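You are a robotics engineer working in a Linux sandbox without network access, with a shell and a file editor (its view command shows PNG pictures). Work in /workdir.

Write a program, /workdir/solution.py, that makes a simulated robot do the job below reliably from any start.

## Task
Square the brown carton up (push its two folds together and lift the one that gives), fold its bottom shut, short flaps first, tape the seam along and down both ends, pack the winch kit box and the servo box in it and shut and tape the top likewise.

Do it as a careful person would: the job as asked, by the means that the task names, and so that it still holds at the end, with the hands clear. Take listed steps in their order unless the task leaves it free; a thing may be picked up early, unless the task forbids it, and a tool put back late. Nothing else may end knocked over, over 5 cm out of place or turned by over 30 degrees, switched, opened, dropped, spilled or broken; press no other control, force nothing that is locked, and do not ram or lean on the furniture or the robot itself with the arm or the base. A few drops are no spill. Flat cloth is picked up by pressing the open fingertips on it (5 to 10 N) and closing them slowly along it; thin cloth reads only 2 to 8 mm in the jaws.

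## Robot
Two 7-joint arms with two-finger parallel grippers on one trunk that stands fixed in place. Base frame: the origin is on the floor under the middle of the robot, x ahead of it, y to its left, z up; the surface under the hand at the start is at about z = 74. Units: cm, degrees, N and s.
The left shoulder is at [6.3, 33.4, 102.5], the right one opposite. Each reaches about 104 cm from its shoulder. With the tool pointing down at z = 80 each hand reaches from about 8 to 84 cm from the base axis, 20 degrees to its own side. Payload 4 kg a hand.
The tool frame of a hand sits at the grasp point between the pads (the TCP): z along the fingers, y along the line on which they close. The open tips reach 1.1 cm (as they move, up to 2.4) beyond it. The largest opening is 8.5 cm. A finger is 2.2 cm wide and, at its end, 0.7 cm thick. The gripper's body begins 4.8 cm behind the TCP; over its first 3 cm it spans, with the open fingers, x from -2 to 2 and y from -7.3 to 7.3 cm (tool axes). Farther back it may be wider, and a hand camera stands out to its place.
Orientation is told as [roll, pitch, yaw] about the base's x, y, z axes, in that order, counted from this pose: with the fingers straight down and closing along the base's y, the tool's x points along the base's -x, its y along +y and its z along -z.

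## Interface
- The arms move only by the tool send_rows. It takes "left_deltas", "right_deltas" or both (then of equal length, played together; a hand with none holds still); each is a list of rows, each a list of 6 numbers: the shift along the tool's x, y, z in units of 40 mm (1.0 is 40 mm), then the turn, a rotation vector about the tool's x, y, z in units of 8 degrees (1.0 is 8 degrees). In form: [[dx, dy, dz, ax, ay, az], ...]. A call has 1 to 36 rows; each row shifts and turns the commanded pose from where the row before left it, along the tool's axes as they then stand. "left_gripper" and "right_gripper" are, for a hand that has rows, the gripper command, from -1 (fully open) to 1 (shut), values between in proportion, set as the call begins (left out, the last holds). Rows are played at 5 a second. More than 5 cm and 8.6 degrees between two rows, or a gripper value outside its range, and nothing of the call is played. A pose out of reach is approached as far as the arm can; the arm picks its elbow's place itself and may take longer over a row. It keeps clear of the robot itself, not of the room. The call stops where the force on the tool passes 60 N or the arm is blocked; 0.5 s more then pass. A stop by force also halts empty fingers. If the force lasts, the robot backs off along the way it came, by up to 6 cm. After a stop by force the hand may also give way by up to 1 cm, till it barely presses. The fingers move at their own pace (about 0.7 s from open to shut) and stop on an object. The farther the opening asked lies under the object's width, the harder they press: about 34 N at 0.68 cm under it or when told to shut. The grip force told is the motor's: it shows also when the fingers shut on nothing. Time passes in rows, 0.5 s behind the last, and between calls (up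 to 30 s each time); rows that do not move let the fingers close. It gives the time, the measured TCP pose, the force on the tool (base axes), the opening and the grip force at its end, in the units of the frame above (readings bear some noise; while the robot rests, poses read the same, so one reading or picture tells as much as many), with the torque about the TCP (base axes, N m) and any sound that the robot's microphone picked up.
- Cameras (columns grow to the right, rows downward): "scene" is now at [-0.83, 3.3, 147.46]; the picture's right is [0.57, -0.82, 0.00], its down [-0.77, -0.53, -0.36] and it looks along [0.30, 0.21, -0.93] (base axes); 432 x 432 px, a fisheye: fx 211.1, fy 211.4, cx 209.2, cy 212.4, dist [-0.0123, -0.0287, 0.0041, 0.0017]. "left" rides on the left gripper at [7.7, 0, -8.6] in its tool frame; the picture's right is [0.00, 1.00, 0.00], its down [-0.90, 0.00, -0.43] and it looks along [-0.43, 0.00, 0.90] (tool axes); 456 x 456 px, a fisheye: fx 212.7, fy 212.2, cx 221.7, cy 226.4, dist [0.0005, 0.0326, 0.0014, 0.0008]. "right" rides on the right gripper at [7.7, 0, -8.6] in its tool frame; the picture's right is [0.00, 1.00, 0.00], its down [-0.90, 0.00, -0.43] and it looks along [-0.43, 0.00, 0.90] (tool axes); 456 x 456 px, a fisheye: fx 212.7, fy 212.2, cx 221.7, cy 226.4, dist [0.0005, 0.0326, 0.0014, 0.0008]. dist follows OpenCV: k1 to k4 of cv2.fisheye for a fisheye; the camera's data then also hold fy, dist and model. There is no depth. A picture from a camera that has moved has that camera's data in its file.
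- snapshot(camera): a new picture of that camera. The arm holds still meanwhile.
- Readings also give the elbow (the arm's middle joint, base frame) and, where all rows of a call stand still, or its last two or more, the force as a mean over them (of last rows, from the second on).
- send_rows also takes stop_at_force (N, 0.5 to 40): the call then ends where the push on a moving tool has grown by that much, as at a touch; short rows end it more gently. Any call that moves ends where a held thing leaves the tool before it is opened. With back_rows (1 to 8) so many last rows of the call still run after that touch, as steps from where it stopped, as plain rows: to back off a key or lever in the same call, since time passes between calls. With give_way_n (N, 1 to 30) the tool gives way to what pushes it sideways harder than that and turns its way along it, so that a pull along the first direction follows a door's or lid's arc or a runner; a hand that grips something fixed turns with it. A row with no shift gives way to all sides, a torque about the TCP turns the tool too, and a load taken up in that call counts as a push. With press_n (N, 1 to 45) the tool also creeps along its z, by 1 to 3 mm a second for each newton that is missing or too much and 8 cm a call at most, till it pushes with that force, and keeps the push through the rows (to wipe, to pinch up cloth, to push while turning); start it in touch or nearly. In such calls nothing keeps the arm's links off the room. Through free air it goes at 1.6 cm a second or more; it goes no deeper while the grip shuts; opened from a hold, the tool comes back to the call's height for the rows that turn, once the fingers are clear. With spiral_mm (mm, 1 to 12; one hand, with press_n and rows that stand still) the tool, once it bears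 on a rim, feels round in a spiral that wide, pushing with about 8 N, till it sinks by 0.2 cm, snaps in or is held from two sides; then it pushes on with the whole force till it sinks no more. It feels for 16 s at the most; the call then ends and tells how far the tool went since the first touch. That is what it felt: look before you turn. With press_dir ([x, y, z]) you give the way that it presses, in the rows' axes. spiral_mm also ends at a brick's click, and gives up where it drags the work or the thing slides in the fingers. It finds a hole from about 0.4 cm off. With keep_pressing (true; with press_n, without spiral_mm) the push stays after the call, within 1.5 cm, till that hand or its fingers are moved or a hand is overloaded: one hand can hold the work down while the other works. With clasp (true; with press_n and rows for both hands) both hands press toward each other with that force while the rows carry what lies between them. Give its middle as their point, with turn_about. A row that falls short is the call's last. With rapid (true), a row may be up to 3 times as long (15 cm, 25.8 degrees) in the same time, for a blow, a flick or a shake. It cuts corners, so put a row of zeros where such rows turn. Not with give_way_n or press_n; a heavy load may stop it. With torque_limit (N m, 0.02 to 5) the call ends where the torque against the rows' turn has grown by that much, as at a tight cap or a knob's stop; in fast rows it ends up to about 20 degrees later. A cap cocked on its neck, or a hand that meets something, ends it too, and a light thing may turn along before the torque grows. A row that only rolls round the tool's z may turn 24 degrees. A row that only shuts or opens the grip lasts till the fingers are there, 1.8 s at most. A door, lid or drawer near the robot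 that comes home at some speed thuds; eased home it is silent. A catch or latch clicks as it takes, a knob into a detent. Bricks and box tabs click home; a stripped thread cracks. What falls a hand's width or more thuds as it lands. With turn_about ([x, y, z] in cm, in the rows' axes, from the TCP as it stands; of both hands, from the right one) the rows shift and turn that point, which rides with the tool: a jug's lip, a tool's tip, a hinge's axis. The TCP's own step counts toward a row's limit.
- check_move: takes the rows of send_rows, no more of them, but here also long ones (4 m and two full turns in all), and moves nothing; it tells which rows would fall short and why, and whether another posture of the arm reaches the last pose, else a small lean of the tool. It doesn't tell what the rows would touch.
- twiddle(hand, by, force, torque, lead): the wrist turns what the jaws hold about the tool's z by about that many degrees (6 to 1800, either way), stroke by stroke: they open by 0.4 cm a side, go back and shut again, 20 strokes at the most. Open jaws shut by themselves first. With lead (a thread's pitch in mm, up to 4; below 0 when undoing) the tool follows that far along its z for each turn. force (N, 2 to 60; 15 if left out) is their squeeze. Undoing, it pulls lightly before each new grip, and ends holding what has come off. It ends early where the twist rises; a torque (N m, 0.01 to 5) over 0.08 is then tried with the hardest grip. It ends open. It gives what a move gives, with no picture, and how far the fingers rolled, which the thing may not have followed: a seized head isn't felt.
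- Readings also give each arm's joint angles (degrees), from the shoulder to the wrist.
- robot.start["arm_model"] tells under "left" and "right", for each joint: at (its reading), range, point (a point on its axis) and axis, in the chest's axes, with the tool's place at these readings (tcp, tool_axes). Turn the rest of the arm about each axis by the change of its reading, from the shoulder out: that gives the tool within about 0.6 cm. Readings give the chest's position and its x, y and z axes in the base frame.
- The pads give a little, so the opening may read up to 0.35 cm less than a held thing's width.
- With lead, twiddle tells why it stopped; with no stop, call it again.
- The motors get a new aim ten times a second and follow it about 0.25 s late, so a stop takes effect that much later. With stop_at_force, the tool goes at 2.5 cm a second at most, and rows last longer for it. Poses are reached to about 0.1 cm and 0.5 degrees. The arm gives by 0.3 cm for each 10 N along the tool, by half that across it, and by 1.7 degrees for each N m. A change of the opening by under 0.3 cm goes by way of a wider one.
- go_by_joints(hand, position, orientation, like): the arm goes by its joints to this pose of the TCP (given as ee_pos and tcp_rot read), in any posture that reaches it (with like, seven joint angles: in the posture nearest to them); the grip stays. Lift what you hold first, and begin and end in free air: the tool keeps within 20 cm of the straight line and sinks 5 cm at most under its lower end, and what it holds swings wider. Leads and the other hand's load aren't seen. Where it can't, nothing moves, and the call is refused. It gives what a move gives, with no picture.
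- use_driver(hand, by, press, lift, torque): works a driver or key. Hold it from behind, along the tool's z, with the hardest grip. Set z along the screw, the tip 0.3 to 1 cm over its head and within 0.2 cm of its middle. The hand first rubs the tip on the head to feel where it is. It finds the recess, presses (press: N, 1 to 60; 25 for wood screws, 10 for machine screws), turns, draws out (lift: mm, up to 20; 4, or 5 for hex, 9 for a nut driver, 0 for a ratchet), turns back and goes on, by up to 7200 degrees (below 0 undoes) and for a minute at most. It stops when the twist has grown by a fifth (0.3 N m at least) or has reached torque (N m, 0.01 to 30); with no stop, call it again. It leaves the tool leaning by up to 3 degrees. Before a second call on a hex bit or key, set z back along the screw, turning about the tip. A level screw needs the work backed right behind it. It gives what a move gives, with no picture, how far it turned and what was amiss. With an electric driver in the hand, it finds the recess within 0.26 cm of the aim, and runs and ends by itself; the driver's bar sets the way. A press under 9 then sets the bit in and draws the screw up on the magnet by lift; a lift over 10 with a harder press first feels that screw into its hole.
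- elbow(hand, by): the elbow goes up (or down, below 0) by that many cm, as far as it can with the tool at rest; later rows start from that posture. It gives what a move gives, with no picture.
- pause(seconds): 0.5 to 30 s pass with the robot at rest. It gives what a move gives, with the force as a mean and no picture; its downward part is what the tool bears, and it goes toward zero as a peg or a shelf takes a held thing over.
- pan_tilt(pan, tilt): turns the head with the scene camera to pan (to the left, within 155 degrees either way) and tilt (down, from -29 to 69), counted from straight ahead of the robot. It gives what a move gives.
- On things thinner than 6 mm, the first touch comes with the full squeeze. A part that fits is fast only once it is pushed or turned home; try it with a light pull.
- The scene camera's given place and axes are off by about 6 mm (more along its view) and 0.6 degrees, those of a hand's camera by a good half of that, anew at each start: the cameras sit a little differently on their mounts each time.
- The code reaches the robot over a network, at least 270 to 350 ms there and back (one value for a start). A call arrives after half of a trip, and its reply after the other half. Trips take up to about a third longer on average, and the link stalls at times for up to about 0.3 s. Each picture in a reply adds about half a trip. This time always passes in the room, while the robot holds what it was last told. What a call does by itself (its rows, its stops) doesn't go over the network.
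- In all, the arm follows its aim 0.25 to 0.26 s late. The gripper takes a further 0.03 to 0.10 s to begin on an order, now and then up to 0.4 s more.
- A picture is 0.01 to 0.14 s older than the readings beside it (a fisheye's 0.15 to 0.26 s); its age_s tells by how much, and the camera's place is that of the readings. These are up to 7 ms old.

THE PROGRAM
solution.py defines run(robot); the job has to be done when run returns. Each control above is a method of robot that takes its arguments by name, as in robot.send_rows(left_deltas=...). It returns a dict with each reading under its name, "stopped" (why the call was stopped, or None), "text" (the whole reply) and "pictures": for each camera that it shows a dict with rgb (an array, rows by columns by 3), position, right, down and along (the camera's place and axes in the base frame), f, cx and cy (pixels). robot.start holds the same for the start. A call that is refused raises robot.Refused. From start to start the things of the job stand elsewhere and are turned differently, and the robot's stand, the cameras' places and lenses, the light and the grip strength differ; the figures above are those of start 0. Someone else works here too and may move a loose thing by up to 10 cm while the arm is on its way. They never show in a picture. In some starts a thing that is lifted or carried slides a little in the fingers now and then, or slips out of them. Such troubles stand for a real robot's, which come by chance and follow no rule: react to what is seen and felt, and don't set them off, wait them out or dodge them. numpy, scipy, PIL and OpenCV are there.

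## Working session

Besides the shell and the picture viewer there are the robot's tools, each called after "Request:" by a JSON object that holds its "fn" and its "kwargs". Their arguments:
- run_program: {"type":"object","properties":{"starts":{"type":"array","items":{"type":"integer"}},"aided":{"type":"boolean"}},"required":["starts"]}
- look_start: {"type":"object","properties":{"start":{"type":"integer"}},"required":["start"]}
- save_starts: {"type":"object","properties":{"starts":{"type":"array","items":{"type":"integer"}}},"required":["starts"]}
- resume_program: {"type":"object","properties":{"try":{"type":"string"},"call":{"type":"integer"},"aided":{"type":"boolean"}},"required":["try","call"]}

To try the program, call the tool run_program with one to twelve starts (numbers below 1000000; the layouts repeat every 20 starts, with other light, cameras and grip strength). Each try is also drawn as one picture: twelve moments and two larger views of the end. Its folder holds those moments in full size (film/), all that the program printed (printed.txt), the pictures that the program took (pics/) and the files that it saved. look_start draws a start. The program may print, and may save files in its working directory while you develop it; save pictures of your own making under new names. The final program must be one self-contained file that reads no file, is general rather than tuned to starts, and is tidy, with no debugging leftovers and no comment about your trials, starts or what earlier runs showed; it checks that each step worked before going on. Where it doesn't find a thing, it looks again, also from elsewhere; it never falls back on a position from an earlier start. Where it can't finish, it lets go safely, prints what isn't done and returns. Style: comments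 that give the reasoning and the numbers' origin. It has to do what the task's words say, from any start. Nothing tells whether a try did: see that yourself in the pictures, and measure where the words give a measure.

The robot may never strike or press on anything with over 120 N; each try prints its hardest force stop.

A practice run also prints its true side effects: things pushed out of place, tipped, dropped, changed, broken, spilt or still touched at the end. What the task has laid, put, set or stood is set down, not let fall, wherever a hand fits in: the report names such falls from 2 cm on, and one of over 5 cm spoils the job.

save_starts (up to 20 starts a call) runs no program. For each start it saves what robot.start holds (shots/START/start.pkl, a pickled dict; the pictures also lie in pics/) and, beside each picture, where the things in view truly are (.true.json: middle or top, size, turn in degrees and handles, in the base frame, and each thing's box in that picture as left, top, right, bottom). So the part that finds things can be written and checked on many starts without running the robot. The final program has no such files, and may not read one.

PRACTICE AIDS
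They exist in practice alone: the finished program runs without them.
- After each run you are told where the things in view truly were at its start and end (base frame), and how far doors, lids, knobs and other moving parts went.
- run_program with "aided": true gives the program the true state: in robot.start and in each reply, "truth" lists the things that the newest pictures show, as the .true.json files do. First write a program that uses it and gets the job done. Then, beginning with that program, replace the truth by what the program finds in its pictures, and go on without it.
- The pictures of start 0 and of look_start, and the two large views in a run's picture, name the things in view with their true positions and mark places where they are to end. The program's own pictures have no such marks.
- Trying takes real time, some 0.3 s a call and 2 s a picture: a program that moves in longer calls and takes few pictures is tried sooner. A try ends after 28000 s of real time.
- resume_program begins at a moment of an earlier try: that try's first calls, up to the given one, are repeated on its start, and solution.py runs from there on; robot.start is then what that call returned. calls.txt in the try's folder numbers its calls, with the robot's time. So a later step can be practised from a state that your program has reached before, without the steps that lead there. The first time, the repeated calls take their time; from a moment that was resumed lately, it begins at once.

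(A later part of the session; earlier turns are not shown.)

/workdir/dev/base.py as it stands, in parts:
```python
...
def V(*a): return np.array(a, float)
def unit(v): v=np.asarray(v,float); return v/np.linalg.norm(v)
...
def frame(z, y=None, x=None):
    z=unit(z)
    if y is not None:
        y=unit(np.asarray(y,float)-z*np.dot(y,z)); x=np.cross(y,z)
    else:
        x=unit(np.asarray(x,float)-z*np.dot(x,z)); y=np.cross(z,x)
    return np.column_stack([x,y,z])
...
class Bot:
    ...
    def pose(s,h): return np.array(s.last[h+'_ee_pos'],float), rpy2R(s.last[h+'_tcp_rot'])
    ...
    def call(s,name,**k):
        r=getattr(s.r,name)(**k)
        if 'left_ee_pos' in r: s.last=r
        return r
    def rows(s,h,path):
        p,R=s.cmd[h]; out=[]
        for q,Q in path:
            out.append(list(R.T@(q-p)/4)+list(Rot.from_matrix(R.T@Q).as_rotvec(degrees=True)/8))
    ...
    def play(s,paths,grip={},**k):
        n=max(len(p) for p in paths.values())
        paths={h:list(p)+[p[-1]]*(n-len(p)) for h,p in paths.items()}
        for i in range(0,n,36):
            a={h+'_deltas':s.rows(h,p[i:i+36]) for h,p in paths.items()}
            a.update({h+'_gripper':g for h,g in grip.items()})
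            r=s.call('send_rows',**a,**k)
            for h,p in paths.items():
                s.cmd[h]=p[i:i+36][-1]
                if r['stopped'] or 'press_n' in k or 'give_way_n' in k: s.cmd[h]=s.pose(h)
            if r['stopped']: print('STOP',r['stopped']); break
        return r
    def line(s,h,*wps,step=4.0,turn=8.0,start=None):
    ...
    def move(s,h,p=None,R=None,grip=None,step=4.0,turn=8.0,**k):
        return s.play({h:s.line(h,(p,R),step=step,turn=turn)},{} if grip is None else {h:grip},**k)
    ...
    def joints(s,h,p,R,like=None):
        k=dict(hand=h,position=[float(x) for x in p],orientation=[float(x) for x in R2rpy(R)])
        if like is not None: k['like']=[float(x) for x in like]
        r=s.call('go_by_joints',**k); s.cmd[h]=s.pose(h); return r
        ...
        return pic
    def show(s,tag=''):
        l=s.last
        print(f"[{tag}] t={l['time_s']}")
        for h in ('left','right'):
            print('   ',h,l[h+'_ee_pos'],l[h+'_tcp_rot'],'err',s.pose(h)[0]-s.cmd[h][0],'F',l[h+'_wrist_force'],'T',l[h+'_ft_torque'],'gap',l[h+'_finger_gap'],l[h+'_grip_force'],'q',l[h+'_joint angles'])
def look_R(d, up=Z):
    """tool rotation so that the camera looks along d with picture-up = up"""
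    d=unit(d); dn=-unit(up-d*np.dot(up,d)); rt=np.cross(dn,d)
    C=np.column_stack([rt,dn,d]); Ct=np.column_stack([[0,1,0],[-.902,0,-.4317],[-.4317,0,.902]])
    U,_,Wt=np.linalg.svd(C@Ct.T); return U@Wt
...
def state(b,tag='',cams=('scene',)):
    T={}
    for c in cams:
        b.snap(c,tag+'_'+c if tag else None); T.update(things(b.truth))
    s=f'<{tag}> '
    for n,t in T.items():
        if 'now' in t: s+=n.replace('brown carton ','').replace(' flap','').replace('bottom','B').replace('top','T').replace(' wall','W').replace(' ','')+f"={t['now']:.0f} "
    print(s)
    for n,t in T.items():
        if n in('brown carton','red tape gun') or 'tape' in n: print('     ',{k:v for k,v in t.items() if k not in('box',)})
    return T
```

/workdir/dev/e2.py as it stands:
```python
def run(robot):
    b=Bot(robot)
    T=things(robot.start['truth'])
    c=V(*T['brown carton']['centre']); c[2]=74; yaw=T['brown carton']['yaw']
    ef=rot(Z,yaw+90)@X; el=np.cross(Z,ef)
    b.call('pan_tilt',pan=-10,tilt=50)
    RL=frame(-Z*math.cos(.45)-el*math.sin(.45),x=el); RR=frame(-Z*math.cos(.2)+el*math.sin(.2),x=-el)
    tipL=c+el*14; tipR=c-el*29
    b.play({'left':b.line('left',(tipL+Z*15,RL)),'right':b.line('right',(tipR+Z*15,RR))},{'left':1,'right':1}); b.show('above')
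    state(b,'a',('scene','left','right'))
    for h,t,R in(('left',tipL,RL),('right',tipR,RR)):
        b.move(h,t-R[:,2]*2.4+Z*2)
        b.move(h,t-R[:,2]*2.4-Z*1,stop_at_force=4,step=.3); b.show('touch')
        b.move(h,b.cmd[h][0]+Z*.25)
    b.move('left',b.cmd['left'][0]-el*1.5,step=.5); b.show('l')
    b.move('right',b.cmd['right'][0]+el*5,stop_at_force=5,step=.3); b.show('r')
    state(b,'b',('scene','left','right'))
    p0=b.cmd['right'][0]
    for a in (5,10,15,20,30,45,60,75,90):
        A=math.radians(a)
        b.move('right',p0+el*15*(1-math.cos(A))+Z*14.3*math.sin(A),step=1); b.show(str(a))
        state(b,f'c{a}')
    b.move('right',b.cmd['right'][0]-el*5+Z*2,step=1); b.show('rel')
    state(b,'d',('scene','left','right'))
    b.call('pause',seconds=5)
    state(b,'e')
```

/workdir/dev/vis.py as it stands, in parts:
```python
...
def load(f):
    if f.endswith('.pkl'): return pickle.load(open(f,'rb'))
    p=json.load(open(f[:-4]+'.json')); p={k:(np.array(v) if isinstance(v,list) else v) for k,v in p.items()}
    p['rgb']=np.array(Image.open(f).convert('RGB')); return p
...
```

```bash
cd /workdir; cat > dev/kin.py <<'E'
def _rod(a,t):
    c,s=math.cos(t),math.sin(t); x,y,z=a; C=1-c
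    return np.array([[c+x*x*C,x*y*C-z*s,x*z*C+y*s],[y*x*C+z*s,c+y*y*C,y*z*C-x*s],[z*x*C-y*s,z*y*C+x*s,c+z*z*C]])
def _log(R):
    v=np.array([R[2,1]-R[1,2],R[0,2]-R[2,0],R[1,0]-R[0,1]])/2; s=np.linalg.norm(v); c=(np.trace(R)-1)/2
    if s<1e-6: return v if c>0 else Rot.from_matrix(R).as_rotvec()
    return v/s*math.atan2(s,c)
class Arm:
    def __init__(s,start,h):
        m=start['arm_model'][h]; o=np.array(start['chest position'])
        s.at=np.array(m['at']); s.lim=np.array(m['range']); s.pt=np.array(m['point'])+o
        s.ax=np.array([unit(a) for a in m['axis']]); s.tcp=np.array(m['tcp'])+o
        U,_,W=np.linalg.svd(np.array(m['tool_axes']).T); s.R=U@W; s.side=1 if h=='left' else -1
        s.mid=s.lim.mean(1); s.half=(s.lim[:,1]-s.lim[:,0])/2
    def fk(s,q):
        R=np.eye(3); t=np.zeros(3); P=np.empty((7,3)); A=np.empty((7,3)); d=np.radians(q-s.at)
        for i in range(7):
            P[i]=R@s.pt[i]+t; A[i]=R@s.ax[i]
            R=R@_rod(s.ax[i],d[i]); t=P[i]-R@s.pt[i]
        return R@s.tcp+t,R@s.R,P,A
    def ik(s,p,R,q,iters=40,centre=0.0):
        q=np.array(q,float)
        for it in range(iters):
            t,Q,P,A=s.fk(q); e=np.r_[(p-t)/30,_log(R@Q.T)]
            n=np.linalg.norm(e)
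            if n<3e-4 and (not centre or it>iters-15): break
            J=np.vstack([np.cross(A,t-P).T/30,A.T]); Ji=J.T@np.linalg.inv(J@J.T+1e-3*np.eye(6))
            dq=Ji@(e*min(1,.5/max(n,1e-9)))
            if centre and it<=iters-15:
                u=(q-s.mid)/s.half; g=-centre*(u**5+.08*u)
                dq+=g-Ji@(J@g)
            q=q+np.degrees(dq)
            if centre: q[::2]=(q[::2]+180)%360-180
        return q,n<3e-3
    def margin(s,q): return float(np.min(s.half-np.abs(q-s.mid)))
    def postures(s,p,R,n=24):
        rng=np.random.default_rng(0); out=[]
        for k in range(n):
            q=np.array([rng.uniform(-90,90),rng.uniform(10,90),rng.uniform(-120,120),90,rng.uniform(-150,150),rng.choice([-70,70]),rng.uniform(-150,150)])
            q,ok=s.ik(p,R,q,60,.3)
            if ok and s.margin(q)>3: out.append(q)
        return out
    def track(s,q,path):
        qs=[]
        for p,R in path:
            q,ok=s.ik(p,R,q,10)
            if not ok: return None
            qs.append(q)
        return np.array(qs)
    def best(s,path,qnow=None):
        res=[]
        for q in s.postures(*path[0]):
            qs=s.track(q,path)
            if qs is None: continue
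            m=min(s.margin(x) for x in qs); el=np.array([s.fk(x)[2][3] for x in qs[::3]])
            sc=min(m,25)+min(el[:,2].min()-105,15)*.5+min((el[:,1]*s.side).min()-25,5)*.7
            if qnow is not None: sc-=np.abs(q-qnow).sum()*.01
            res.append((sc,m,q,el[0]))
        res.sort(key=lambda r:-r[0]); return res
E
python3 - <<'E'
import re
s=open('dev/base.py').read()
s=s.replace("        s.n=0\n","        s.n=0; s.arm={h:Arm(robot.start,h) for h in s.cmd} if 'arm_model' in robot.start else {h:Arm(ARM0,h) for h in s.cmd}\n")
s=s.replace("if r['stopped']: print('STOP',r['stopped']); break","""for h in paths:
                e=np.linalg.norm(s.pose(h)[0]-s.cmd[h][0])
                if e>1.5: log('LAG',h,round(e,1),r[h+'_joint angles'],r['text'][:150] if not r['text'].startswith('time') else ''); s.cmd[h]=s.pose(h)
            if r['stopped']: log('STOP',r['stopped'][:70]); break""")
s=s.replace("        if 'left_ee_pos' in r: s.last=r\n","        if 'left_ee_pos' in r: s.last=r\n        s.n+=1\n        for k in r:\n            if 'sound' in k or 'heard' in k: log('SOUND',s.n,r[k])\n")
a=s.index("    def show("); b=s.index("def look_R")
s=s[:a]+'''    def show(s,tag='',hs=('left','right'),q=False):
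        l=s.last; t=f"[{tag}] #{s.n}"
        for h in hs:
            t+=f" {h[0].upper()} {np.round(l[h+'_ee_pos'],1).tolist()} F{l[h+'_wrist_force']} g{l[h+'_finger_gap']}"
            if q: t+=f" q{np.round(l[h+'_joint angles']).astype(int).tolist()}"
        log(t)
    def q(s,h): return np.array(s.last[h+'_joint angles'],float)
    def enter(s,h,*wps):
        path=[wps[0]]+s.line(h,*wps[1:],start=wps[0])
        r=s.arm[h].best(path,s.q(h))
        log('enter',h,[(round(a[0]),round(a[1]),np.round(a[2]).astype(int).tolist()) for a in r[:1]])
        s.joints(h,*wps[0],like=r[0][2]); s.move(h,*wps[0])
def log(*a):
    print(*a,file=open('log.txt','a'))
'''+s[b:]
a=s.index("    print(s)\n")
s=s[:a]+'''    for n,t in T.items():
        if n=='brown carton': s+=f"| {t['centre']} yaw {t['yaw']} tilt {t['tilt']}"
        elif 'tape' in n and 'gun' not in n: s+='\\n    '+str({k:v for k,v in t.items() if k not in('box',)})
    log(s)
    return T
'''
s=s.replace("    for n,t in T.items():\n        if 'now'","    for n,t in sorted(T.items()):\n        if 'now'")
import pickle
d=pickle.load(open('shots/4/start.pkl','rb'))
s+="ARM0="+repr({'arm_model':d['arm_model'],'chest position':d['chest position']})+"\n"
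open('dev/base.py','w').write(s)
E
cat > mk.sh <<'E'
#!/bin/bash
cat dev/base.py dev/kin.py "$@" > solution.py && python3 -c "import ast;ast.parse(open('solution.py').read())"
E
cat > last.sh <<'E'
#!/bin/bash
ls -d /workdir/runs/* | sort | tail -1
E
chmod +x last.sh
python3 - <<'E'
s=open('dev/e2.py').read()
s=s.replace("""    b.play({'left':b.line('left',(tipL+Z*15,RL)),'right':b.line('right',(tipR+Z*15,RR))},{'left':1,'right':1}); b.show('above')
""","""    b.play({h:[b.cmd[h]] for h in b.cmd},{'left':1,'right':1})
    b.enter('left',(tipL+Z*20,RL),(tipL+Z*2,RL)); b.enter('right',(tipR+Z*20,RR),(tipR+Z*2,RR),(tipR+el*18+Z*15,RR)); b.show('above',q=True)
""").replace("(5,10,15,20,30,45,60,75,90)","(10,20,30,45,60,75,90)")
open('dev/e2.py','w').write(s)
E
./mk.sh dev/e2.py; python3 - <<'E'
exec(open('/workdir/solution.py').read())
d=pickle.load(open('/workdir/shots/11/start.pkl','rb'))
for h in('left','right'):
    a=Arm(ARM0,h); print(a.fk(np.array(d[h+'_joint angles']))[0],d[h+'_ee_pos'],d[h+'_joint angles'])
a=Arm(ARM0,'right'); t=time.time()
r=a.best([(V(49,-35,z),frame(-Z+.2*Y,x=-Y)) for z in (90,86,82,78,75)])
print(time.time()-t)
for x in r[:6]: print(x)
E
```

```text
[47.99 25.43 99.05] [47.99, 25.48, 99.07] [-19.3, 24.7, -42.5, 92.8, 17.5, 69.4, 153.1]
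[ 52.45 -14.18 102.67] [52.47, -14.15, 102.71] [1.5, 31.8, -36.2, 73.1, 18.4, 80.9, 143.6]
0.47387075424194336
(36.0, 37.378710860186544, array([-38.11,  33.67, -41.24, 100.43,  12.56,  54.02, -95.57]), array([ 23.65, -47.74, 137.73]))
(36.0, 36.06017687409849, array([  6.25,  28.07,  24.41, 102.18, -26.29,  58.06, -58.84]), array([ 25.97, -31.43, 139.48]))
(36.0, 37.159516734563326, array([-30.56,  30.44, -28.93, 100.71,   3.65,  53.13, -87.27]), array([ 23.81, -44.25, 138.91]))
(36.0, 36.88841532751384, array([-20.78,  28.09, -14.31, 101.1 ,  -5.63,  53.29, -78.56]), array([ 24.19, -40.52, 139.67]))
(36.0, 36.12057501981981, array([  4.46,  27.79,  21.79, 102.11, -24.97,  57.53, -60.12]), array([ 25.81, -32.06, 139.59]))
(np.float64(35.39621916527357), 37.98373555071184, array([ -53.52,   58.76,  -85.19,   99.97, -128.99,  -73.24,   49.36]), array([ 26.29, -62.34, 124.85]))
```

Request:
{"fn": "run_program", "kwargs": {"starts": [11], "aided": true}}

```text
start 11: the program ran to its end; ended at 78 s after 40 calls; force stops 0; side effects: carton left is still touched; picture: runs/004_start11/film.png
truly, at the start (base frame, cm): brown carton middle [49.5, -6.0, 74.2], turned -90.0 degrees; winch kit box middle [44.1, 12.8, 76.2], turned 60.0 degrees; brown carton inside top [45.0, -6.0, 81.8], turned -90.0 degrees; servo box middle [62.6, 25.0, 75.8], turned 70.0 degrees; brown carton back wall middle [49.5, -21.0, 75.1], turned to 178.0 degrees (shut 90.0, open 0.0); brown carton back top flap middle [58.4, -21.0, 75.1], turned to 0.0 degrees (shut 90.0, open 0.0); brown carton front top flap middle [58.4, -6.0, 74.2], turned to 0.0 degrees (shut 90.0, open 0.0); brown carton left wall middle [49.5, -2.5, 74.8], turned to 2.0 degrees (shut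 90.0, open 0.0); brown carton left top flap middle [58.0, -2.5, 74.8], turned to 0.0 degrees (shut 90.0, open 0.0); brown carton back bottom flap middle [40.6, -21.0, 75.1], turned to 0.0 degrees (shut 90.0, open 0.0); carton leaflet middle [77.5, -13.5, 87.3], turned -90.0 degrees; brown carton front bottom flap middle [40.6, -6.0, 74.2], turned to 0.0 degrees (shut 90.0, open 0.0); brown carton left bottom flap middle [41.0, -2.5, 74.8], turned to 0.0 degrees (shut 90.0, open 0.0); teal club t-shirt middle [80.1, 28.2, 77.8]; red tape gun middle [50.5, -46.4, 76.9], turned 0.0 degrees
truly, at the end (base frame, cm): brown carton middle [49.5, -4.1, 74.2], turned -90.0 degrees; winch kit box middle [44.1, 13.2, 76.2], turned 60.0 degrees; brown carton inside top [45.1, -4.1, 81.8], turned -90.0 degrees; servo box middle [62.6, 25.0, 75.8], turned 70.0 degrees; brown carton left wall middle [49.5, -0.6, 74.8], turned to 2.0 degrees (shut 90.0, open 0.0); brown carton left top flap middle [58.0, -0.6, 74.8], turned to 0.0 degrees (shut 90.0, open 0.0); brown carton left bottom flap middle [41.0, -0.6, 74.8], turned to 0.0 degrees (shut 90.0, open 0.0); brown carton front top flap middle [58.4, -4.1, 74.2], turned to 0.0 degrees (shut 90.0, open 0.0); brown carton front bottom flap middle [40.6, -4.1, 74.2], turned to 0.0 degrees (shut 90.0, open 0.0); brown carton back wall middle [49.5, -19.1, 75.1], turned to 178.0 degrees (shut 90.0, open 0.0); brown carton back bottom flap middle [40.7, -19.1, 75.1], turned to 0.0 degrees (shut 90.0, open 0.0); brown carton back top flap middle [58.4, -19.1, 75.1], turned to 0.0 degrees (shut 90.0, open 0.0); brown carton right bottom flap middle [41.0, -22.6, 74.4], turned to -0.0 degrees (shut 90.0, open 0.0); red tape gun middle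 [50.5, -46.4, 76.9], turned 0.0 degrees; carton leaflet middle [77.5, -13.5, 87.3], turned -90.0 degrees; teal club t-shirt middle [80.1, 28.2, 77.8]
truly, parts that move: brown carton back wall turns from 90 (shut) to 0 (open) degrees: 178 at the start, 178 to 178 on the way, 178 at the end; brown carton back top flap turns from 90 (shut) to 0 (open) degrees: 0 at the start, 0 to 0 on the way, 0 at the end; brown carton front top flap turns from 90 (shut) to 0 (open) degrees: 0 at the start, 0 to 0 on the way, 0 at the end; brown carton left wall turns from 90 (shut) to 0 (open) degrees: 2 at the start, 2 to 2 on the way, 2 at the end; brown carton left top flap turns from 90 (shut) to 0 (open) degrees: 0 at the start, 0 to 0 on the way, 0 at the end; brown carton back bottom flap turns from 90 (shut) to 0 (open) degrees: 0 at the start, 0 to 0 on the way, 0 at the end; brown carton front bottom flap turns from 90 (shut) to 0 (open) degrees: 0 at the start, 0 to 0 on the way, 0 at the end; brown carton left bottom flap turns from 90 (shut) to 0 (open) degrees: 0 at the start, 0 to 0 on the way, 0 at the end
```

```bash
cd /workdir; cat $(./last.sh)/log.txt
```

```text
enter left [(33, 40, [-10, 33, -37, 97, -7, 47, -107])]
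enter right [(33, 38, [-31, 28, -30, 96, 3, 60, -87])]
[above] #6 L [49.5, 8.0, 94.0] F[0.1, 0.5, -0.3] g0.0 q[-10, 33, -38, 97, -6, 47, -108] R [49.5, -35.0, 94.0] F[1.0, -0.5, 0.1] g0.01 q[-29, 27, -27, 96, 1, 60, -86]
<a> backB=0 backT=0 backW=178 frontB=0 frontT=0 leftB=0 leftT=0 leftW=2 rightB=-0 rightT=-0 rightW=2 | [49.5, -6.0, 74.2] yaw -90.0 tilt 0
STOP stopped in row 7 (left hand): the force on the tool changed by as much
[touch] #8 L [49.5, 9.0, 76.6] F[0.7, 0.4, 0.2] g0.0 R [49.5, -35.0, 94.0] F[-0.2, 0.2, 0.1] g0.01
STOP stopped in row 8 (right hand): the force on the tool changed by as muc
[touch] #11 L [49.5, 9.0, 76.8] F[0.4, -0.2, 0.6] g0.0 R [49.5, -35.5, 76.6] F[-1.3, 0.4, 0.1] g0.01
[l] #13 L [49.6, 7.5, 76.8] F[0.8, -0.3, 0.7] g0.0 R [49.5, -35.5, 76.8] F[-0.3, 0.1, 0.9] g0.01
STOP stopped in row 16 (right hand): the force on the tool changed by as mu
[r] #14 L [49.6, 7.6, 77.0] F[-0.6, 0.6, 0.7] g0.0 R [49.5, -31.6, 76.8] F[0.0, 0.5, 0.8] g0.01
<b> backB=0 backT=0 backW=178 frontB=0 frontT=0 leftB=0 leftT=0 leftW=2 rightB=-0 rightT=-0 rightW=2 | [49.5, -4.1, 74.2] yaw -90.0 tilt 0
[10] #15 L [49.6, 7.6, 77.0] F[0.1, -0.2, 0.1] g0.0 R [49.5, -31.4, 79.2] F[0.8, -0.6, 0.7] g0.01
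<c10> backB=0 backT=0 backW=178 frontB=0 frontT=0 leftB=0 leftT=0 leftW=2 rightB=-0 rightT=-0 rightW=2 | [49.5, -4.1, 74.2] yaw -90.0 tilt 0
[20] #16 L [49.6, 7.6, 77.0] F[-0.1, 0.2, 1.5] g0.0 R [49.5, -30.8, 81.7] F[-0.1, -0.1, 0.1] g0.01
<c20> backB=0 backT=0 backW=178 frontB=0 frontT=0 leftB=0 leftT=0 leftW=2 rightB=-0 rightT=-0 rightW=2 | [49.5, -4.1, 74.2] yaw -90.0 tilt 0
[30] #17 L [49.6, 7.6, 77.0] F[-0.7, 0.4, 0.6] g0.0 R [49.6, -29.8, 84.0] F[0.1, 0.4, 0.2] g0.01
<c30> backB=0 backT=0 backW=178 frontB=0 frontT=0 leftB=0 leftT=0 leftW=2 rightB=-0 rightT=-0 rightW=2 | [49.5, -4.1, 74.2] yaw -90.0 tilt 0
[45] #18 L [49.6, 7.6, 77.0] F[-0.1, 0.1, 0.9] g0.0 R [49.6, -27.4, 86.9] F[-0.2, 0.0, 1.0] g0.01
<c45> backB=0 backT=0 backW=178 frontB=0 frontT=0 leftB=0 leftT=0 leftW=2 rightB=-0 rightT=-0 rightW=2 | [49.5, -4.1, 74.2] yaw -90.0 tilt 0
[60] #19 L [49.6, 7.6, 77.0] F[-0.5, 0.9, 1.7] g0.0 R [49.5, -24.2, 89.2] F[0.3, 0.3, 0.6] g0.01
<c60> backB=0 backT=0 backW=178 frontB=0 frontT=0 leftB=0 leftT=0 leftW=2 rightB=-0 rightT=-0 rightW=2 | [49.5, -4.1, 74.2] yaw -90.0 tilt 0
[75] #20 L [49.6, 7.6, 77.0] F[-0.1, 0.3, 0.8] g0.0 R [49.5, -20.7, 90.6] F[0.0, -0.4, 0.4] g0.01
<c75> backB=0 backT=0 backW=178 frontB=0 frontT=0 leftB=0 leftT=0 leftW=2 rightB=-0 rightT=-0 rightW=2 | [49.5, -4.1, 74.2] yaw -90.0 tilt 0
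[90] #21 L [49.6, 7.6, 77.0] F[0.1, 1.4, 0.2] g0.0 R [49.4, -16.8, 91.1] F[-0.3, 0.0, 0.7] g0.01
<c90> backB=0 backT=0 backW=178 frontB=0 frontT=0 leftB=0 leftT=0 leftW=2 rightB=-0 rightT=-0 rightW=2 | [49.5, -4.1, 74.2] yaw -90.0 tilt 0
[rel] #22 L [49.6, 7.6, 77.0] F[0.9, 0.9, 0.1] g0.0 R [49.5, -21.8, 93.1] F[0.2, -0.6, -0.1] g0.01
<d> backB=0 backT=0 backW=178 frontB=0 frontT=0 leftB=0 leftT=0 leftW=2 rightB=-0 rightT=-0 rightW=2 | [49.5, -4.1, 74.2] yaw -90.0 tilt 0
<e> backB=0 backT=0 backW=178 frontB=0 frontT=0 leftB=0 leftT=0 leftW=2 rightB=-0 | [49.5, -4.1, 74.2] yaw -90.0 tilt 0
```

```bash
cd /workdir; cat > dev/e3.py <<'E'
def run(robot):
    b=Bot(robot); el=Y
    R=b.cmd['right'][1]
    d=[float(x) for x in R.T@el]
    b.play({'right':[b.cmd['right']]*3},press_n=10,press_dir=d); b.show('press')
    for k in range(4):
        b.move('right',b.cmd['right'][0]+Z*1,step=.25,press_n=10,press_dir=d); b.show('up')
        state(b,f'u{k}')
    T=state(b,'v')
    a0=T['brown carton left wall']['now']
    p0=b.cmd['right'][0]; A0=math.radians(a0)
    for a in (30,45,60,75,90):
        A=math.radians(a)
        b.move('right',p0+el*15*(math.cos(A0)-math.cos(A))+Z*14.3*(math.sin(A)-math.sin(A0)),step=1); b.show(str(a))
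        state(b,f'c{a}')
    b.move('right',b.cmd['right'][0]-el*5+Z*2,step=1); b.show('rel')
    state(b,'d',('scene','left','right'))
    b.call('pause',seconds=5)
    state(b,'e')
E
./mk.sh dev/e3.py; sed -n 15,24p runs/004*/calls.txt
```

```text
15 45.2 s send_rows
16 46.6 s send_rows
17 50.6 s send_rows
18 50.9 s snapshot
19 51.5 s snapshot
20 52.1 s snapshot
21 53.9 s send_rows
22 54.2 s snapshot
23 55.9 s send_rows
24 56.2 s snapshot
```

Request:
{"fn": "resume_program", "kwargs": {"try": "runs/004_start11", "call": 17, "aided": true}}

```text
start 11: the program ran to its end; ended at 84 s after 26 calls; force stops 0; side effects: none; picture: runs/005_start11/film.png
truly, at the start (base frame, cm): brown carton middle [49.5, -6.0, 74.2], turned -90.0 degrees; winch kit box middle [44.1, 12.8, 76.2], turned 60.0 degrees; brown carton inside top [45.0, -6.0, 81.8], turned -90.0 degrees; servo box middle [62.6, 25.0, 75.8], turned 70.0 degrees; brown carton back wall middle [49.5, -21.0, 75.1], turned to 178.0 degrees (shut 90.0, open 0.0); brown carton back top flap middle [58.4, -21.0, 75.1], turned to 0.0 degrees (shut 90.0, open 0.0); brown carton front top flap middle [58.4, -6.0, 74.2], turned to 0.0 degrees (shut 90.0, open 0.0); brown carton left wall middle [49.5, -2.5, 74.8], turned to 2.0 degrees (shut 90.0, open 0.0); brown carton left top flap middle [58.0, -2.5, 74.8], turned to 0.0 degrees (shut 90.0, open 0.0); brown carton back bottom flap middle [40.6, -21.0, 75.1], turned to 0.0 degrees (shut 90.0, open 0.0); carton leaflet middle [77.5, -13.5, 87.3], turned -90.0 degrees; brown carton front bottom flap middle [40.6, -6.0, 74.2], turned to 0.0 degrees (shut 90.0, open 0.0); brown carton left bottom flap middle [41.0, -2.5, 74.8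], turned to 0.0 degrees (shut 90.0, open 0.0); teal club t-shirt middle [80.1, 28.2, 77.8]; red tape gun middle [50.5, -46.4, 76.9], turned 0.0 degrees
truly, at the end (base frame, cm): brown carton middle [49.8, -1.1, 74.2], turned -89.0 degrees; winch kit box middle [44.3, 16.9, 76.2], turned 58.0 degrees; brown carton inside top [45.3, -1.1, 81.9], turned -89.0 degrees; brown carton left wall middle [49.8, 2.5, 74.8], turned to 2.0 degrees (shut 90.0, open 0.0); brown carton left top flap middle [58.3, 2.5, 74.8], turned to 0.2 degrees (shut 90.0, open 0.0); brown carton left bottom flap middle [41.3, 2.4, 74.8], turned to 0.2 degrees (shut 90.0, open 0.0); brown carton front top flap middle [58.7, -1.0, 74.2], turned to -0.0 degrees (shut 90.0, open 0.0); brown carton front bottom flap middle [40.9, -1.1, 74.2], turned to -0.0 degrees (shut 90.0, open 0.0); brown carton back wall middle [49.9, -16.0, 75.1], turned to 178.0 degrees (shut 90.0, open 0.0); brown carton back bottom flap middle [41.1, -16.1, 75.1], turned to 0.5 degrees (shut 90.0, open 0.0); brown carton back top flap middle [58.8, -16.0, 75.1], turned to 0.4 degrees (shut 90.0, open 0.0); carton leaflet middle [77.5, -13.5, 87.3], turned -90.0 degrees; red tape gun middle [50.5, -46.4, 76.9], turned 0.0 degrees; teal club t-shirt middle [80.1, 28.2, 77.8]
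truly, parts that move: brown carton back wall turns from 90 (shut) to 0 (open) degrees: 178 at the start, 178 to 178 on the way, 178 at the end; brown carton back top flap turns from 90 (shut) to 0 (open) degrees: 0 at the start, 0 to 0.4 on the way, 0.4 at the end; brown carton front top flap turns from 90 (shut) to 0 (open) degrees: 0 at the start, -0.1 to 0 on the way, -0 at the end; brown carton left wall turns from 90 (shut) to 0 (open) degrees: 2 at the start, 2 to 2.1 on the way, 2 at the end; brown carton left top flap turns from 90 (shut) to 0 (open) degrees: 0 at the start, 0 to 0.2 on the way, 0.2 at the end; brown carton back bottom flap turns from 90 (shut) to 0 (open) degrees: 0 at the start, 0 to 0.5 on the way, 0.5 at the end; brown carton front bottom flap turns from 90 (shut) to 0 (open) degrees: 0 at the start, -0.1 to 0 on the way, -0 at the end; brown carton left bottom flap turns from 90 (shut) to 0 (open) degrees: 0 at the start, 0 to 0.2 on the way, 0.2 at the end
```

```bash
cd /workdir; cat $(./last.sh)/log.txt; cp $(./last.sh)/film.png tmp/a.png
```

```text
[press] #1 L [49.7, 7.9, 77.0] F[-0.2, 3.2, 3.4] g0.01 R [49.6, -31.2, 76.8] F[-0.4, -6.1, -0.3] g0.0
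[up] #2 L [49.7, 8.0, 77.1] F[-1.0, 5.5, 3.2] g0.01 R [49.6, -30.9, 77.8] F[0.4, -7.8, 0.1] g0.0
<u0> backB=0 backT=0 backW=178 frontB=0 frontT=0 leftB=0 leftT=0 leftW=2 | [49.5, -3.4, 74.5] yaw -90.0 tilt 2
[up] #3 L [49.7, 8.0, 77.1] F[-0.2, 6.8, 4.4] g0.01 R [49.6, -30.8, 78.8] F[0.4, -8.1, 0.0] g0.0
<u1> backB=0 backT=0 backW=178 frontB=0 frontT=0 leftB=0 leftT=0 leftW=2 | [49.5, -3.3, 74.8] yaw -90.0 tilt 3
[up] #4 L [49.7, 8.1, 77.1] F[-1.9, 7.1, 3.8] g0.01 R [49.6, -30.6, 79.8] F[-0.6, -8.3, -0.6] g0.0
<u2> backB=0 backT=0 backW=178 frontB=0 frontT=0 leftB=0 leftT=0 leftW=2 | [49.5, -3.3, 75.1] yaw -90.0 tilt 5
[up] #5 L [49.7, 8.1, 77.1] F[0.6, 8.1, 5.0] g0.01 R [49.6, -30.5, 80.9] F[0.2, -8.0, 0.8] g0.0
<u3> backB=0 backT=0 backW=178 frontB=0 frontT=0 leftB=0 leftT=0 leftW=2 | [49.5, -3.2, 75.4] yaw -90.0 tilt 6
<v> backB=0 backT=0 backW=178 frontB=0 frontT=0 leftB=0 leftT=0 leftW=2 | [49.5, -3.2, 75.4] yaw -90.0 tilt 6
[30] #6 L [49.8, 8.2, 77.2] F[-0.4, 8.1, 6.8] g0.01 R [49.6, -28.8, 87.6] F[-0.2, -11.6, 2.9] g0.0
<c30> backB=0 backT=0 backW=178 frontB=0 frontT=0 leftB=0 leftT=0 leftW=2 | [49.5, -2.6, 77.4] yaw -90.0 tilt 17
[45] #7 L [49.8, 8.4, 77.4] F[0.1, 12.5, 8.8] g0.01 R [49.8, -27.0, 91.0] F[0.2, -21.1, 8.1] g0.0
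<c45> backB=0 backT=0 backW=178 frontB=0 frontT=0 leftB=0 leftT=0 leftW=2 | [49.6, -1.7, 78.4] yaw -90.0 tilt 23
LAG right 2.2 [-11.2, 25.5, -21.3, 98.1, -0.4, 55.5, -99.1] 
[60] #8 L [50.0, 9.0, 77.6] F[-1.4, 22.8, 15.1] g0.01 R [49.9, -24.9, 93.7] F[0.2, -35.8, 15.9] g0.0
<c60> backB=0 backT=0 backW=178 frontB=0 frontT=0 leftB=0 leftT=0 leftW=2 | [49.8, -0.6, 79.2] yaw -90.0 tilt 27
STOP stopped in row 6 (right hand): the arm was blocked; the commanded pose
[75] #9 L [50.0, 9.1, 77.6] F[-0.7, -0.7, 0.5] g0.01 R [50.7, -24.6, 93.8] F[-0.2, 0.0, -0.6] g0.0
<c75> backB=0 backT=0 backW=178 frontB=-0 frontT=-0 leftB=0 leftT=0 leftW=2 | [49.8, -1.1, 74.2] yaw -89.0 tilt 0
[90] #10 L [50.1, 9.2, 77.6] F[0.0, 0.6, 0.2] g0.01 R [49.6, -15.4, 94.7] F[-0.2, -0.2, -0.3] g0.0
<c90> backB=0 backT=0 backW=178 frontB=-0 frontT=-0 leftB=0 leftT=0 leftW=2 | [49.8, -1.1, 74.2] yaw -89.0 tilt 0
[rel] #11 L [50.1, 9.2, 77.6] F[0.2, 0.2, 0.0] g0.01 R [49.6, -20.4, 96.6] F[-1.0, 0.6, 0.3] g0.0
<d> backB=0 backT=0 backW=178 frontB=-0 frontT=-0 leftB=0 leftT=0 leftW=2 | [49.8, -1.1, 74.2] yaw -89.0 tilt 0
<e> backB=0 backT=0 backW=178 frontB=-0 frontT=-0 leftB=0 leftT=0 leftW=2 | [49.8, -1.1, 74.2] yaw -89.0 tilt 0
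```

```bash
cd /workdir; cat >> dev/base.py <<'E'
def tilt(inward,deg):
    a=math.radians(deg); return frame(-Z*math.cos(a)+inward*math.sin(a),x=-inward)
def corner(R): return R[:,2]*2.4-R[:,0]*1.1
E
cat > dev/e4.py <<'E'
def run(robot):
    b=Bot(robot); el=Y
    for tl,hl,tr,hr in ((5,.25,0,.95),(5,.25,-6,.3),(0,.1,0,.1),(0,.1,0,.95)):
        T=state(b,'s'); c=V(*T['brown carton']['centre']); c[2]=74
        log('TRIAL',tl,hl,tr,hr)
        RL=tilt(-el,tl); RR=tilt(el,tr)
        pl=c+el*11.1-corner(RL)+Z*hl; pr=c-el*27-corner(RR)+Z*hr
        b.play({'left':b.line('left',(pl+Z*3+el*.5,RL),(pl+el*.5,RL),(pl,RL),step=2),'right':b.line('right',(pr+Z*3,RR),(pr,RR),step=2)}); b.show('at')
        b.move('right',pr+el*3,stop_at_force=4,step=.3)
        d=[float(x) for x in RR.T@el]
        for F in (10,20,30):
            b.move('right',b.cmd['right'][0]+Z*.8,RR,step=.2,press_n=F,press_dir=d); b.show(f'up{F}')
            T=state(b,f'u')
            if T['brown carton left wall']['now']>6: break
        b.move('right',b.cmd['right'][0]-Z*1,step=.5)
        b.move('right',b.cmd['right'][0]-el*2,step=.5)
        state(b,'rel')
        b.play({h:b.line(h,(b.cmd[h][0]+Z*4+el*s,None)) for h,s in (('left',1),('right',-1))})
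E
./mk.sh dev/e4.py; head -10 runs/004*/calls.txt
```

```text
1 1.3 s pan_tilt
2 3.3 s send_rows
3 18.0 s go_by_joints
4 19.0 s send_rows
5 32.3 s go_by_joints
6 33.3 s send_rows
7 33.6 s snapshot
8 34.3 s snapshot
9 34.9 s snapshot
10 36.8 s send_rows
```

Request:
{"fn": "resume_program", "kwargs": {"try": "runs/004_start11", "call": 6, "aided": true}}

```text
start 11: the program ran to its end; ended at 94 s after 50 calls; force stops 0; side effects: none; picture: runs/006_start11/film.png
truly, at the start (base frame, cm): brown carton middle [49.5, -6.0, 74.2], turned -90.0 degrees; winch kit box middle [44.1, 12.8, 76.2], turned 60.0 degrees; brown carton inside top [45.0, -6.0, 81.8], turned -90.0 degrees; servo box middle [62.6, 25.0, 75.8], turned 70.0 degrees; brown carton back wall middle [49.5, -21.0, 75.1], turned to 178.0 degrees (shut 90.0, open 0.0); brown carton back top flap middle [58.4, -21.0, 75.1], turned to 0.0 degrees (shut 90.0, open 0.0); brown carton front top flap middle [58.4, -6.0, 74.2], turned to 0.0 degrees (shut 90.0, open 0.0); brown carton left wall middle [49.5, -2.5, 74.8], turned to 2.0 degrees (shut 90.0, open 0.0); brown carton left top flap middle [58.0, -2.5, 74.8], turned to 0.0 degrees (shut 90.0, open 0.0); brown carton back bottom flap middle [40.6, -21.0, 75.1], turned to 0.0 degrees (shut 90.0, open 0.0); carton leaflet middle [77.5, -13.5, 87.3], turned -90.0 degrees; brown carton front bottom flap middle [40.6, -6.0, 74.2], turned to 0.0 degrees (shut 90.0, open 0.0); brown carton left bottom flap middle [41.0, -2.5, 74.8], turned to 0.0 degrees (shut 90.0, open 0.0); teal club t-shirt middle [80.1, 28.2, 77.8]; red tape gun middle [50.5, -46.4, 76.9], turned 0.0 degrees
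truly, at the end (base frame, cm): brown carton middle [49.5, -3.1, 74.2], turned -90.0 degrees; winch kit box middle [44.2, 15.0, 76.2], turned 59.0 degrees; brown carton inside top [45.1, -3.2, 81.8], turned -90.0 degrees; servo box middle [62.6, 25.0, 75.8], turned 70.0 degrees; brown carton left wall middle [49.5, 0.4, 74.8], turned to 2.0 degrees (shut 90.0, open 0.0); brown carton right wall middle [49.6, -21.7, 74.4], turned to 2.0 degrees (shut 90.0, open 0.0); brown carton left bottom flap middle [41.0, 0.3, 74.8], turned to 0.1 degrees (shut 90.0, open 0.0); brown carton left top flap middle [58.0, 0.4, 74.8], turned to 0.1 degrees (shut 90.0, open 0.0); brown carton back wall middle [49.6, -18.1, 75.1], turned to 178.0 degrees (shut 90.0, open 0.0); brown carton right bottom flap middle [41.1, -21.7, 74.4], turned to 0.1 degrees (shut 90.0, open 0.0); brown carton right top flap middle [58.1, -21.6, 74.4], turned to 0.0 degrees (shut 90.0, open 0.0); brown carton front bottom flap middle [40.6, -3.2, 74.2], turned to 0.3 degrees (shut 90.0, open 0.0); brown carton front top flap middle [58.4, -3.1, 74.2], turned to 0.2 degrees (shut 90.0, open 0.0); red tape gun middle [50.5, -46.4, 76.9], turned 0.0 degrees; brown carton back bottom flap middle [40.7, -18.2, 75.1], turned to 0.2 degrees (shut 90.0, open 0.0); brown carton back top flap middle [58.5, -18.1, 75.1], turned to 0.1 degrees (shut 90.0, open 0.0)
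truly, parts that move: brown carton back wall turns from 90 (shut) to 0 (open) degrees: 178 at the start, 168.5 to 178 on the way, 178 at the end; brown carton back top flap turns from 90 (shut) to 0 (open) degrees: 0 at the start, 0 to 0.1 on the way, 0.1 at the end; brown carton front top flap turns from 90 (shut) to 0 (open) degrees: 0 at the start, 0 to 0.3 on the way, 0.2 at the end; brown carton left wall turns from 90 (shut) to 0 (open) degrees: 2 at the start, 2 to 11.5 on the way, 2 at the end; brown carton left top flap turns from 90 (shut) to 0 (open) degrees: 0 at the start, 0 to 0.1 on the way, 0.1 at the end; brown carton back bottom flap turns from 90 (shut) to 0 (open) degrees: 0 at the start, 0 to 0.2 on the way, 0.2 at the end; brown carton front bottom flap turns from 90 (shut) to 0 (open) degrees: 0 at the start, 0 to 0.4 on the way, 0.3 at the end; brown carton left bottom flap turns from 90 (shut) to 0 (open) degrees: 0 at the start, 0 to 0.1 on the way, 0.1 at the end
```

```bash
cd /workdir; sed -e 's/[a-z]*[BT]=-*0 //g' $(./last.sh)/log.txt | grep -v STOP
```

```text
<s> backW=178 leftW=2 | [49.5, -6.0, 74.2] yaw -90.0 tilt 0
TRIAL 5 0.25 0 0.95
[at] #1 L [49.5, 6.4, 76.5] F[0.3, -0.2, 0.6] g0.01 R [49.4, -34.1, 77.4] F[0.5, -0.6, 0.3] g0.0
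[up10] #3 L [49.5, 7.0, 76.5] F[-0.2, 6.8, 0.2] g0.01 R [49.5, -32.3, 78.1] F[0.4, -6.4, -0.2] g0.0
<u> backW=178 leftW=2 | [49.5, -5.3, 74.4] yaw -90.0 tilt 1
[up20] #4 L [49.6, 7.5, 76.5] F[-0.1, 13.0, 3.3] g0.01 R [49.4, -31.6, 79.0] F[-0.3, -14.3, 0.7] g0.0
<u> backW=172 leftW=8 | [49.6, -4.7, 74.2] yaw -90.0 tilt 0
<rel> backW=176 leftW=4 | [49.5, -5.6, 74.2] yaw -90.0 tilt 0
<s> backW=178 leftW=2 | [49.5, -5.6, 74.2] yaw -90.0 tilt 0
TRIAL 5 0.25 -6 0.3
[at] #8 L [49.4, 6.9, 76.5] F[0.5, -0.5, -0.4] g0.01 R [49.6, -32.5, 76.7] F[0.2, 0.6, -0.3] g0.0
[up10] #10 L [49.6, 7.5, 76.5] F[0.5, 6.1, 0.9] g0.01 R [49.6, -31.6, 77.6] F[0.0, -6.1, 0.7] g0.0
<u> backW=178 leftW=2 | [49.5, -4.7, 74.4] yaw -90.0 tilt 1
[up20] #11 L [49.6, 8.0, 76.5] F[-1.0, 12.1, 2.7] g0.01 R [49.6, -31.0, 78.3] F[1.0, -15.6, 1.2] g0.0
<u> backW=178 leftW=2 | [49.5, -4.2, 74.6] yaw -90.0 tilt 2
[up30] #12 L [49.7, 8.6, 76.5] F[-1.0, 19.5, 4.6] g0.01 R [49.5, -30.2, 79.2] F[-0.4, -22.7, 2.4] g0.0
<u> backW=168 leftW=12 | [49.6, -3.7, 74.2] yaw -90.0 tilt 0
<rel> backW=173 leftW=7 | [49.5, -4.4, 74.2] yaw -90.0 tilt 0
<s> backW=178 leftW=2 | [49.5, -4.4, 74.2] yaw -90.0 tilt 0
TRIAL 0 0.1 0 0.1
LAG right 1.7 [-9.5, 41.4, -15.7, 108.0, 15.7, 32.3, -104.7] 
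[at] #16 L [49.5, 8.2, 76.4] F[-0.6, 0.0, 0.9] g0.01 R [49.6, -30.9, 77.1] F[-4.4, -0.6, 15.8] g0.0
[up10] #18 L [49.4, 8.1, 76.4] F[-0.7, 0.0, 0.6] g0.01 R [49.6, -29.3, 77.9] F[1.0, 1.8, 0.6] g0.0
<u> backW=178 leftW=2 | [49.5, -4.4, 74.2] yaw -90.0 tilt 0
[up20] #19 L [49.4, 8.1, 76.4] F[0.5, 1.0, -0.8] g0.01 R [49.6, -26.9, 78.6] F[-1.0, 1.2, 1.2] g0.0
<u> backW=178 leftW=2 | [49.5, -4.4, 74.2] yaw -90.0 tilt 0
[up30] #20 L [49.4, 8.1, 76.4] F[-0.4, -0.5, 0.0] g0.01 R [49.6, -24.5, 79.4] F[-0.5, -0.3, 0.2] g0.0
<u> backW=178 leftW=2 | [49.5, -4.4, 74.2] yaw -90.0 tilt 0
<rel> backW=178 leftW=2 | [49.5, -4.4, 74.2] yaw -90.0 tilt 0
<s> backW=178 leftW=2 | [49.5, -4.4, 74.2] yaw -90.0 tilt 0
TRIAL 0 0.1 0 0.95
[at] #24 L [49.4, 8.2, 76.4] F[0.8, 0.1, -0.2] g0.01 R [49.5, -32.5, 77.3] F[-0.5, -0.5, -0.5] g0.0
[up10] #26 L [49.5, 8.7, 76.4] F[-0.4, 5.6, 0.6] g0.01 R [49.6, -30.4, 78.1] F[0.9, -7.3, -0.5] g0.0
<u> backW=178 leftW=2 | [49.5, -3.4, 74.4] yaw -90.0 tilt 1
[up20] #27 L [49.5, 9.2, 76.4] F[-0.6, 13.3, 3.5] g0.01 R [49.6, -29.8, 78.9] F[0.5, -14.2, 0.3] g0.0
<u> backW=178 leftW=2 | [49.6, -2.8, 74.6] yaw -90.0 tilt 2
[up30] #28 L [49.5, 9.7, 76.4] F[-0.4, 20.0, 4.3] g0.01 R [49.6, -29.1, 79.9] F[0.5, -24.5, 2.6] g0.0
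<u> backW=169 leftW=11 | [49.6, -2.4, 74.2] yaw -90.0 tilt 0
<rel> backW=173 leftW=7 | [49.6, -3.0, 74.2] yaw -90.0 tilt 0
LAG right 1.6 [-8.0, 34.5, -14.5, 105.7, 10.4, 40.8, -101.2] 
```

```bash
cd /workdir; cat > dev/e5.py <<'E'
def run(robot):
    b=Bot(robot); el=Y
    T=state(b,'s'); c=V(*T['brown carton']['centre']); c[2]=74
    RL=tilt(-el,7); RR=tilt(el,0)
    pl=c+el*11.0-corner(RL)+Z*.32; pr=c-el*27-corner(RR)+Z*.8
    b.play({'left':b.line('left',(pl+Z*3+el*.5,RL),(pl+el*.5,RL),(pl,RL),step=2),'right':b.line('right',(pr+Z*3,RR),(pr,RR),step=2)}); b.show('at')
    b.move('right',pr+el*3,stop_at_force=4,step=.3)
    d=[float(x) for x in RR.T@el]
    b.move('right',b.cmd['right'][0]+Z*2.5,RR,step=.2,press_n=25,press_dir=d); b.show(f'up')
    T=state(b,f'u')
    b.move('right',b.cmd['right'][0]+Z*3,RR,step=.3,press_n=8,press_dir=d); b.show(f'up')
    T=state(b,f'u')
    A=c+el*11; B=c-el*11+Z*.35
    def fold(a):
        a=math.radians(a); return B-el*(15*math.cos(a)+.35*math.sin(a))+Z*(15*math.sin(a)-1.2)
    RL2=tilt(-el,45); RR=tilt(el,20)
    b.play({'right':b.line('right',(fold(40)-corner(RR),RR),step=.5,turn=2)}); b.show('40'); state(b,'u')
    b.play({'left':b.line('left',(A+Z*1.7-corner(RL2),RL2),step=.5,turn=4)}); b.show('40'); state(b,'u')
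    for top in (90,110):
        b.play({'right':b.line('right',*[(fold(a)-corner(RR),RR) for a in range(45,top+1,5)],step=2)}); b.show('top'); state(b,'top')
        b.play({'right':b.line('right',*[(fold(a)-corner(RR),RR) for a in range(top-5,44,-5)],step=2)}); b.show('back'); state(b,f'back{top}')
        b.call('pause',seconds=5); state(b,'5s')
    b.call('pause',seconds=30); state(b,'35s')
E
./mk.sh dev/e5.py
```

```text
(no output)
```

Request:
{"fn": "resume_program", "kwargs": {"try": "runs/004_start11", "call": 6, "aided": true}}

```text
start 11: the program ran to its end; ended at 113 s after 25 calls; force stops 0; side effects: carton left is still touched; winch box is still touched; picture: runs/007_start11/film.png
truly, at the start (base frame, cm): brown carton middle [49.5, -6.0, 74.2], turned -90.0 degrees; winch kit box middle [44.1, 12.8, 76.2], turned 60.0 degrees; brown carton inside top [45.0, -6.0, 81.8], turned -90.0 degrees; servo box middle [62.6, 25.0, 75.8], turned 70.0 degrees; brown carton back wall middle [49.5, -21.0, 75.1], turned to 178.0 degrees (shut 90.0, open 0.0); brown carton back top flap middle [58.4, -21.0, 75.1], turned to 0.0 degrees (shut 90.0, open 0.0); brown carton front top flap middle [58.4, -6.0, 74.2], turned to 0.0 degrees (shut 90.0, open 0.0); brown carton left wall middle [49.5, -2.5, 74.8], turned to 2.0 degrees (shut 90.0, open 0.0); brown carton left top flap middle [58.0, -2.5, 74.8], turned to 0.0 degrees (shut 90.0, open 0.0); brown carton back bottom flap middle [40.6, -21.0, 75.1], turned to 0.0 degrees (shut 90.0, open 0.0); carton leaflet middle [77.5, -13.5, 87.3], turned -90.0 degrees; brown carton front bottom flap middle [40.6, -6.0, 74.2], turned to 0.0 degrees (shut 90.0, open 0.0); brown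 carton left bottom flap middle [41.0, -2.5, 74.8], turned to 0.0 degrees (shut 90.0, open 0.0); teal club t-shirt middle [80.1, 28.2, 77.8]; red tape gun middle [50.5, -46.4, 76.9], turned 0.0 degrees
truly, at the end (base frame, cm): brown carton middle [49.7, -5.8, 75.0], turned -90.0 degrees; winch kit box middle [43.9, 13.1, 76.2], turned 59.0 degrees; brown carton inside top [45.3, -6.4, 82.6], turned -90.0 degrees; servo box middle [62.6, 25.0, 75.8], turned 70.0 degrees; brown carton left wall middle [49.7, 0.5, 81.8], turned to 53.9 degrees (shut 90.0, open 0.0); brown carton right wall middle [49.8, -21.8, 80.0], turned to 53.9 degrees (shut 90.0, open 0.0); brown carton left bottom flap middle [41.2, 0.4, 81.8], turned to 0.0 degrees (shut 90.0, open 0.0); brown carton left top flap middle [58.2, 0.5, 81.8], turned to 0.0 degrees (shut 90.0, open 0.0); brown carton right bottom flap middle [41.3, -21.8, 80.0], turned to -0.0 degrees (shut 90.0, open 0.0); brown carton right top flap middle [58.3, -21.7, 80.0], turned to -0.0 degrees (shut 90.0, open 0.0); brown carton back wall middle [49.8, -15.5, 86.8], turned to 126.1 degrees (shut 90.0, open 0.0); brown carton front bottom flap middle [40.9, -5.8, 75.0], turned to 0.0 degrees (shut 90.0, open 0.0); brown carton back bottom flap middle [40.9, -15.5, 86.8], turned to 0.0 degrees (shut 90.0, open 0.0); brown carton front top flap middle [58.6, -5.8, 75.0], turned to 0.0 degrees (shut 90.0, open 0.0); brown carton back top flap middle [58.7, -15.4, 86.8], turned to 0.0 degrees (shut 90.0, open 0.0); red tape gun middle [50.5, -46.4, 76.9], turned 0.0 degrees
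truly, parts that move: brown carton back wall turns from 90 (shut) to 0 (open) degrees: 178 at the start, 63.2 to 178 on the way, 126.1 at the end; brown carton back top flap turns from 90 (shut) to 0 (open) degrees: 0 at the start, 0 to 0 on the way, 0 at the end; brown carton front top flap turns from 90 (shut) to 0 (open) degrees: 0 at the start, 0 to 0 on the way, 0 at the end; brown carton left wall turns from 90 (shut) to 0 (open) degrees: 2 at the start, 2 to 116.8 on the way, 53.9 at the end; brown carton left top flap turns from 90 (shut) to 0 (open) degrees: 0 at the start, 0 to 0 on the way, 0 at the end; brown carton back bottom flap turns from 90 (shut) to 0 (open) degrees: 0 at the start, 0 to 0 on the way, 0 at the end; brown carton front bottom flap turns from 90 (shut) to 0 (open) degrees: 0 at the start, 0 to 0 on the way, 0 at the end; brown carton left bottom flap turns from 90 (shut) to 0 (open) degrees: 0 at the start, 0 to 0 on the way, 0 at the end
```

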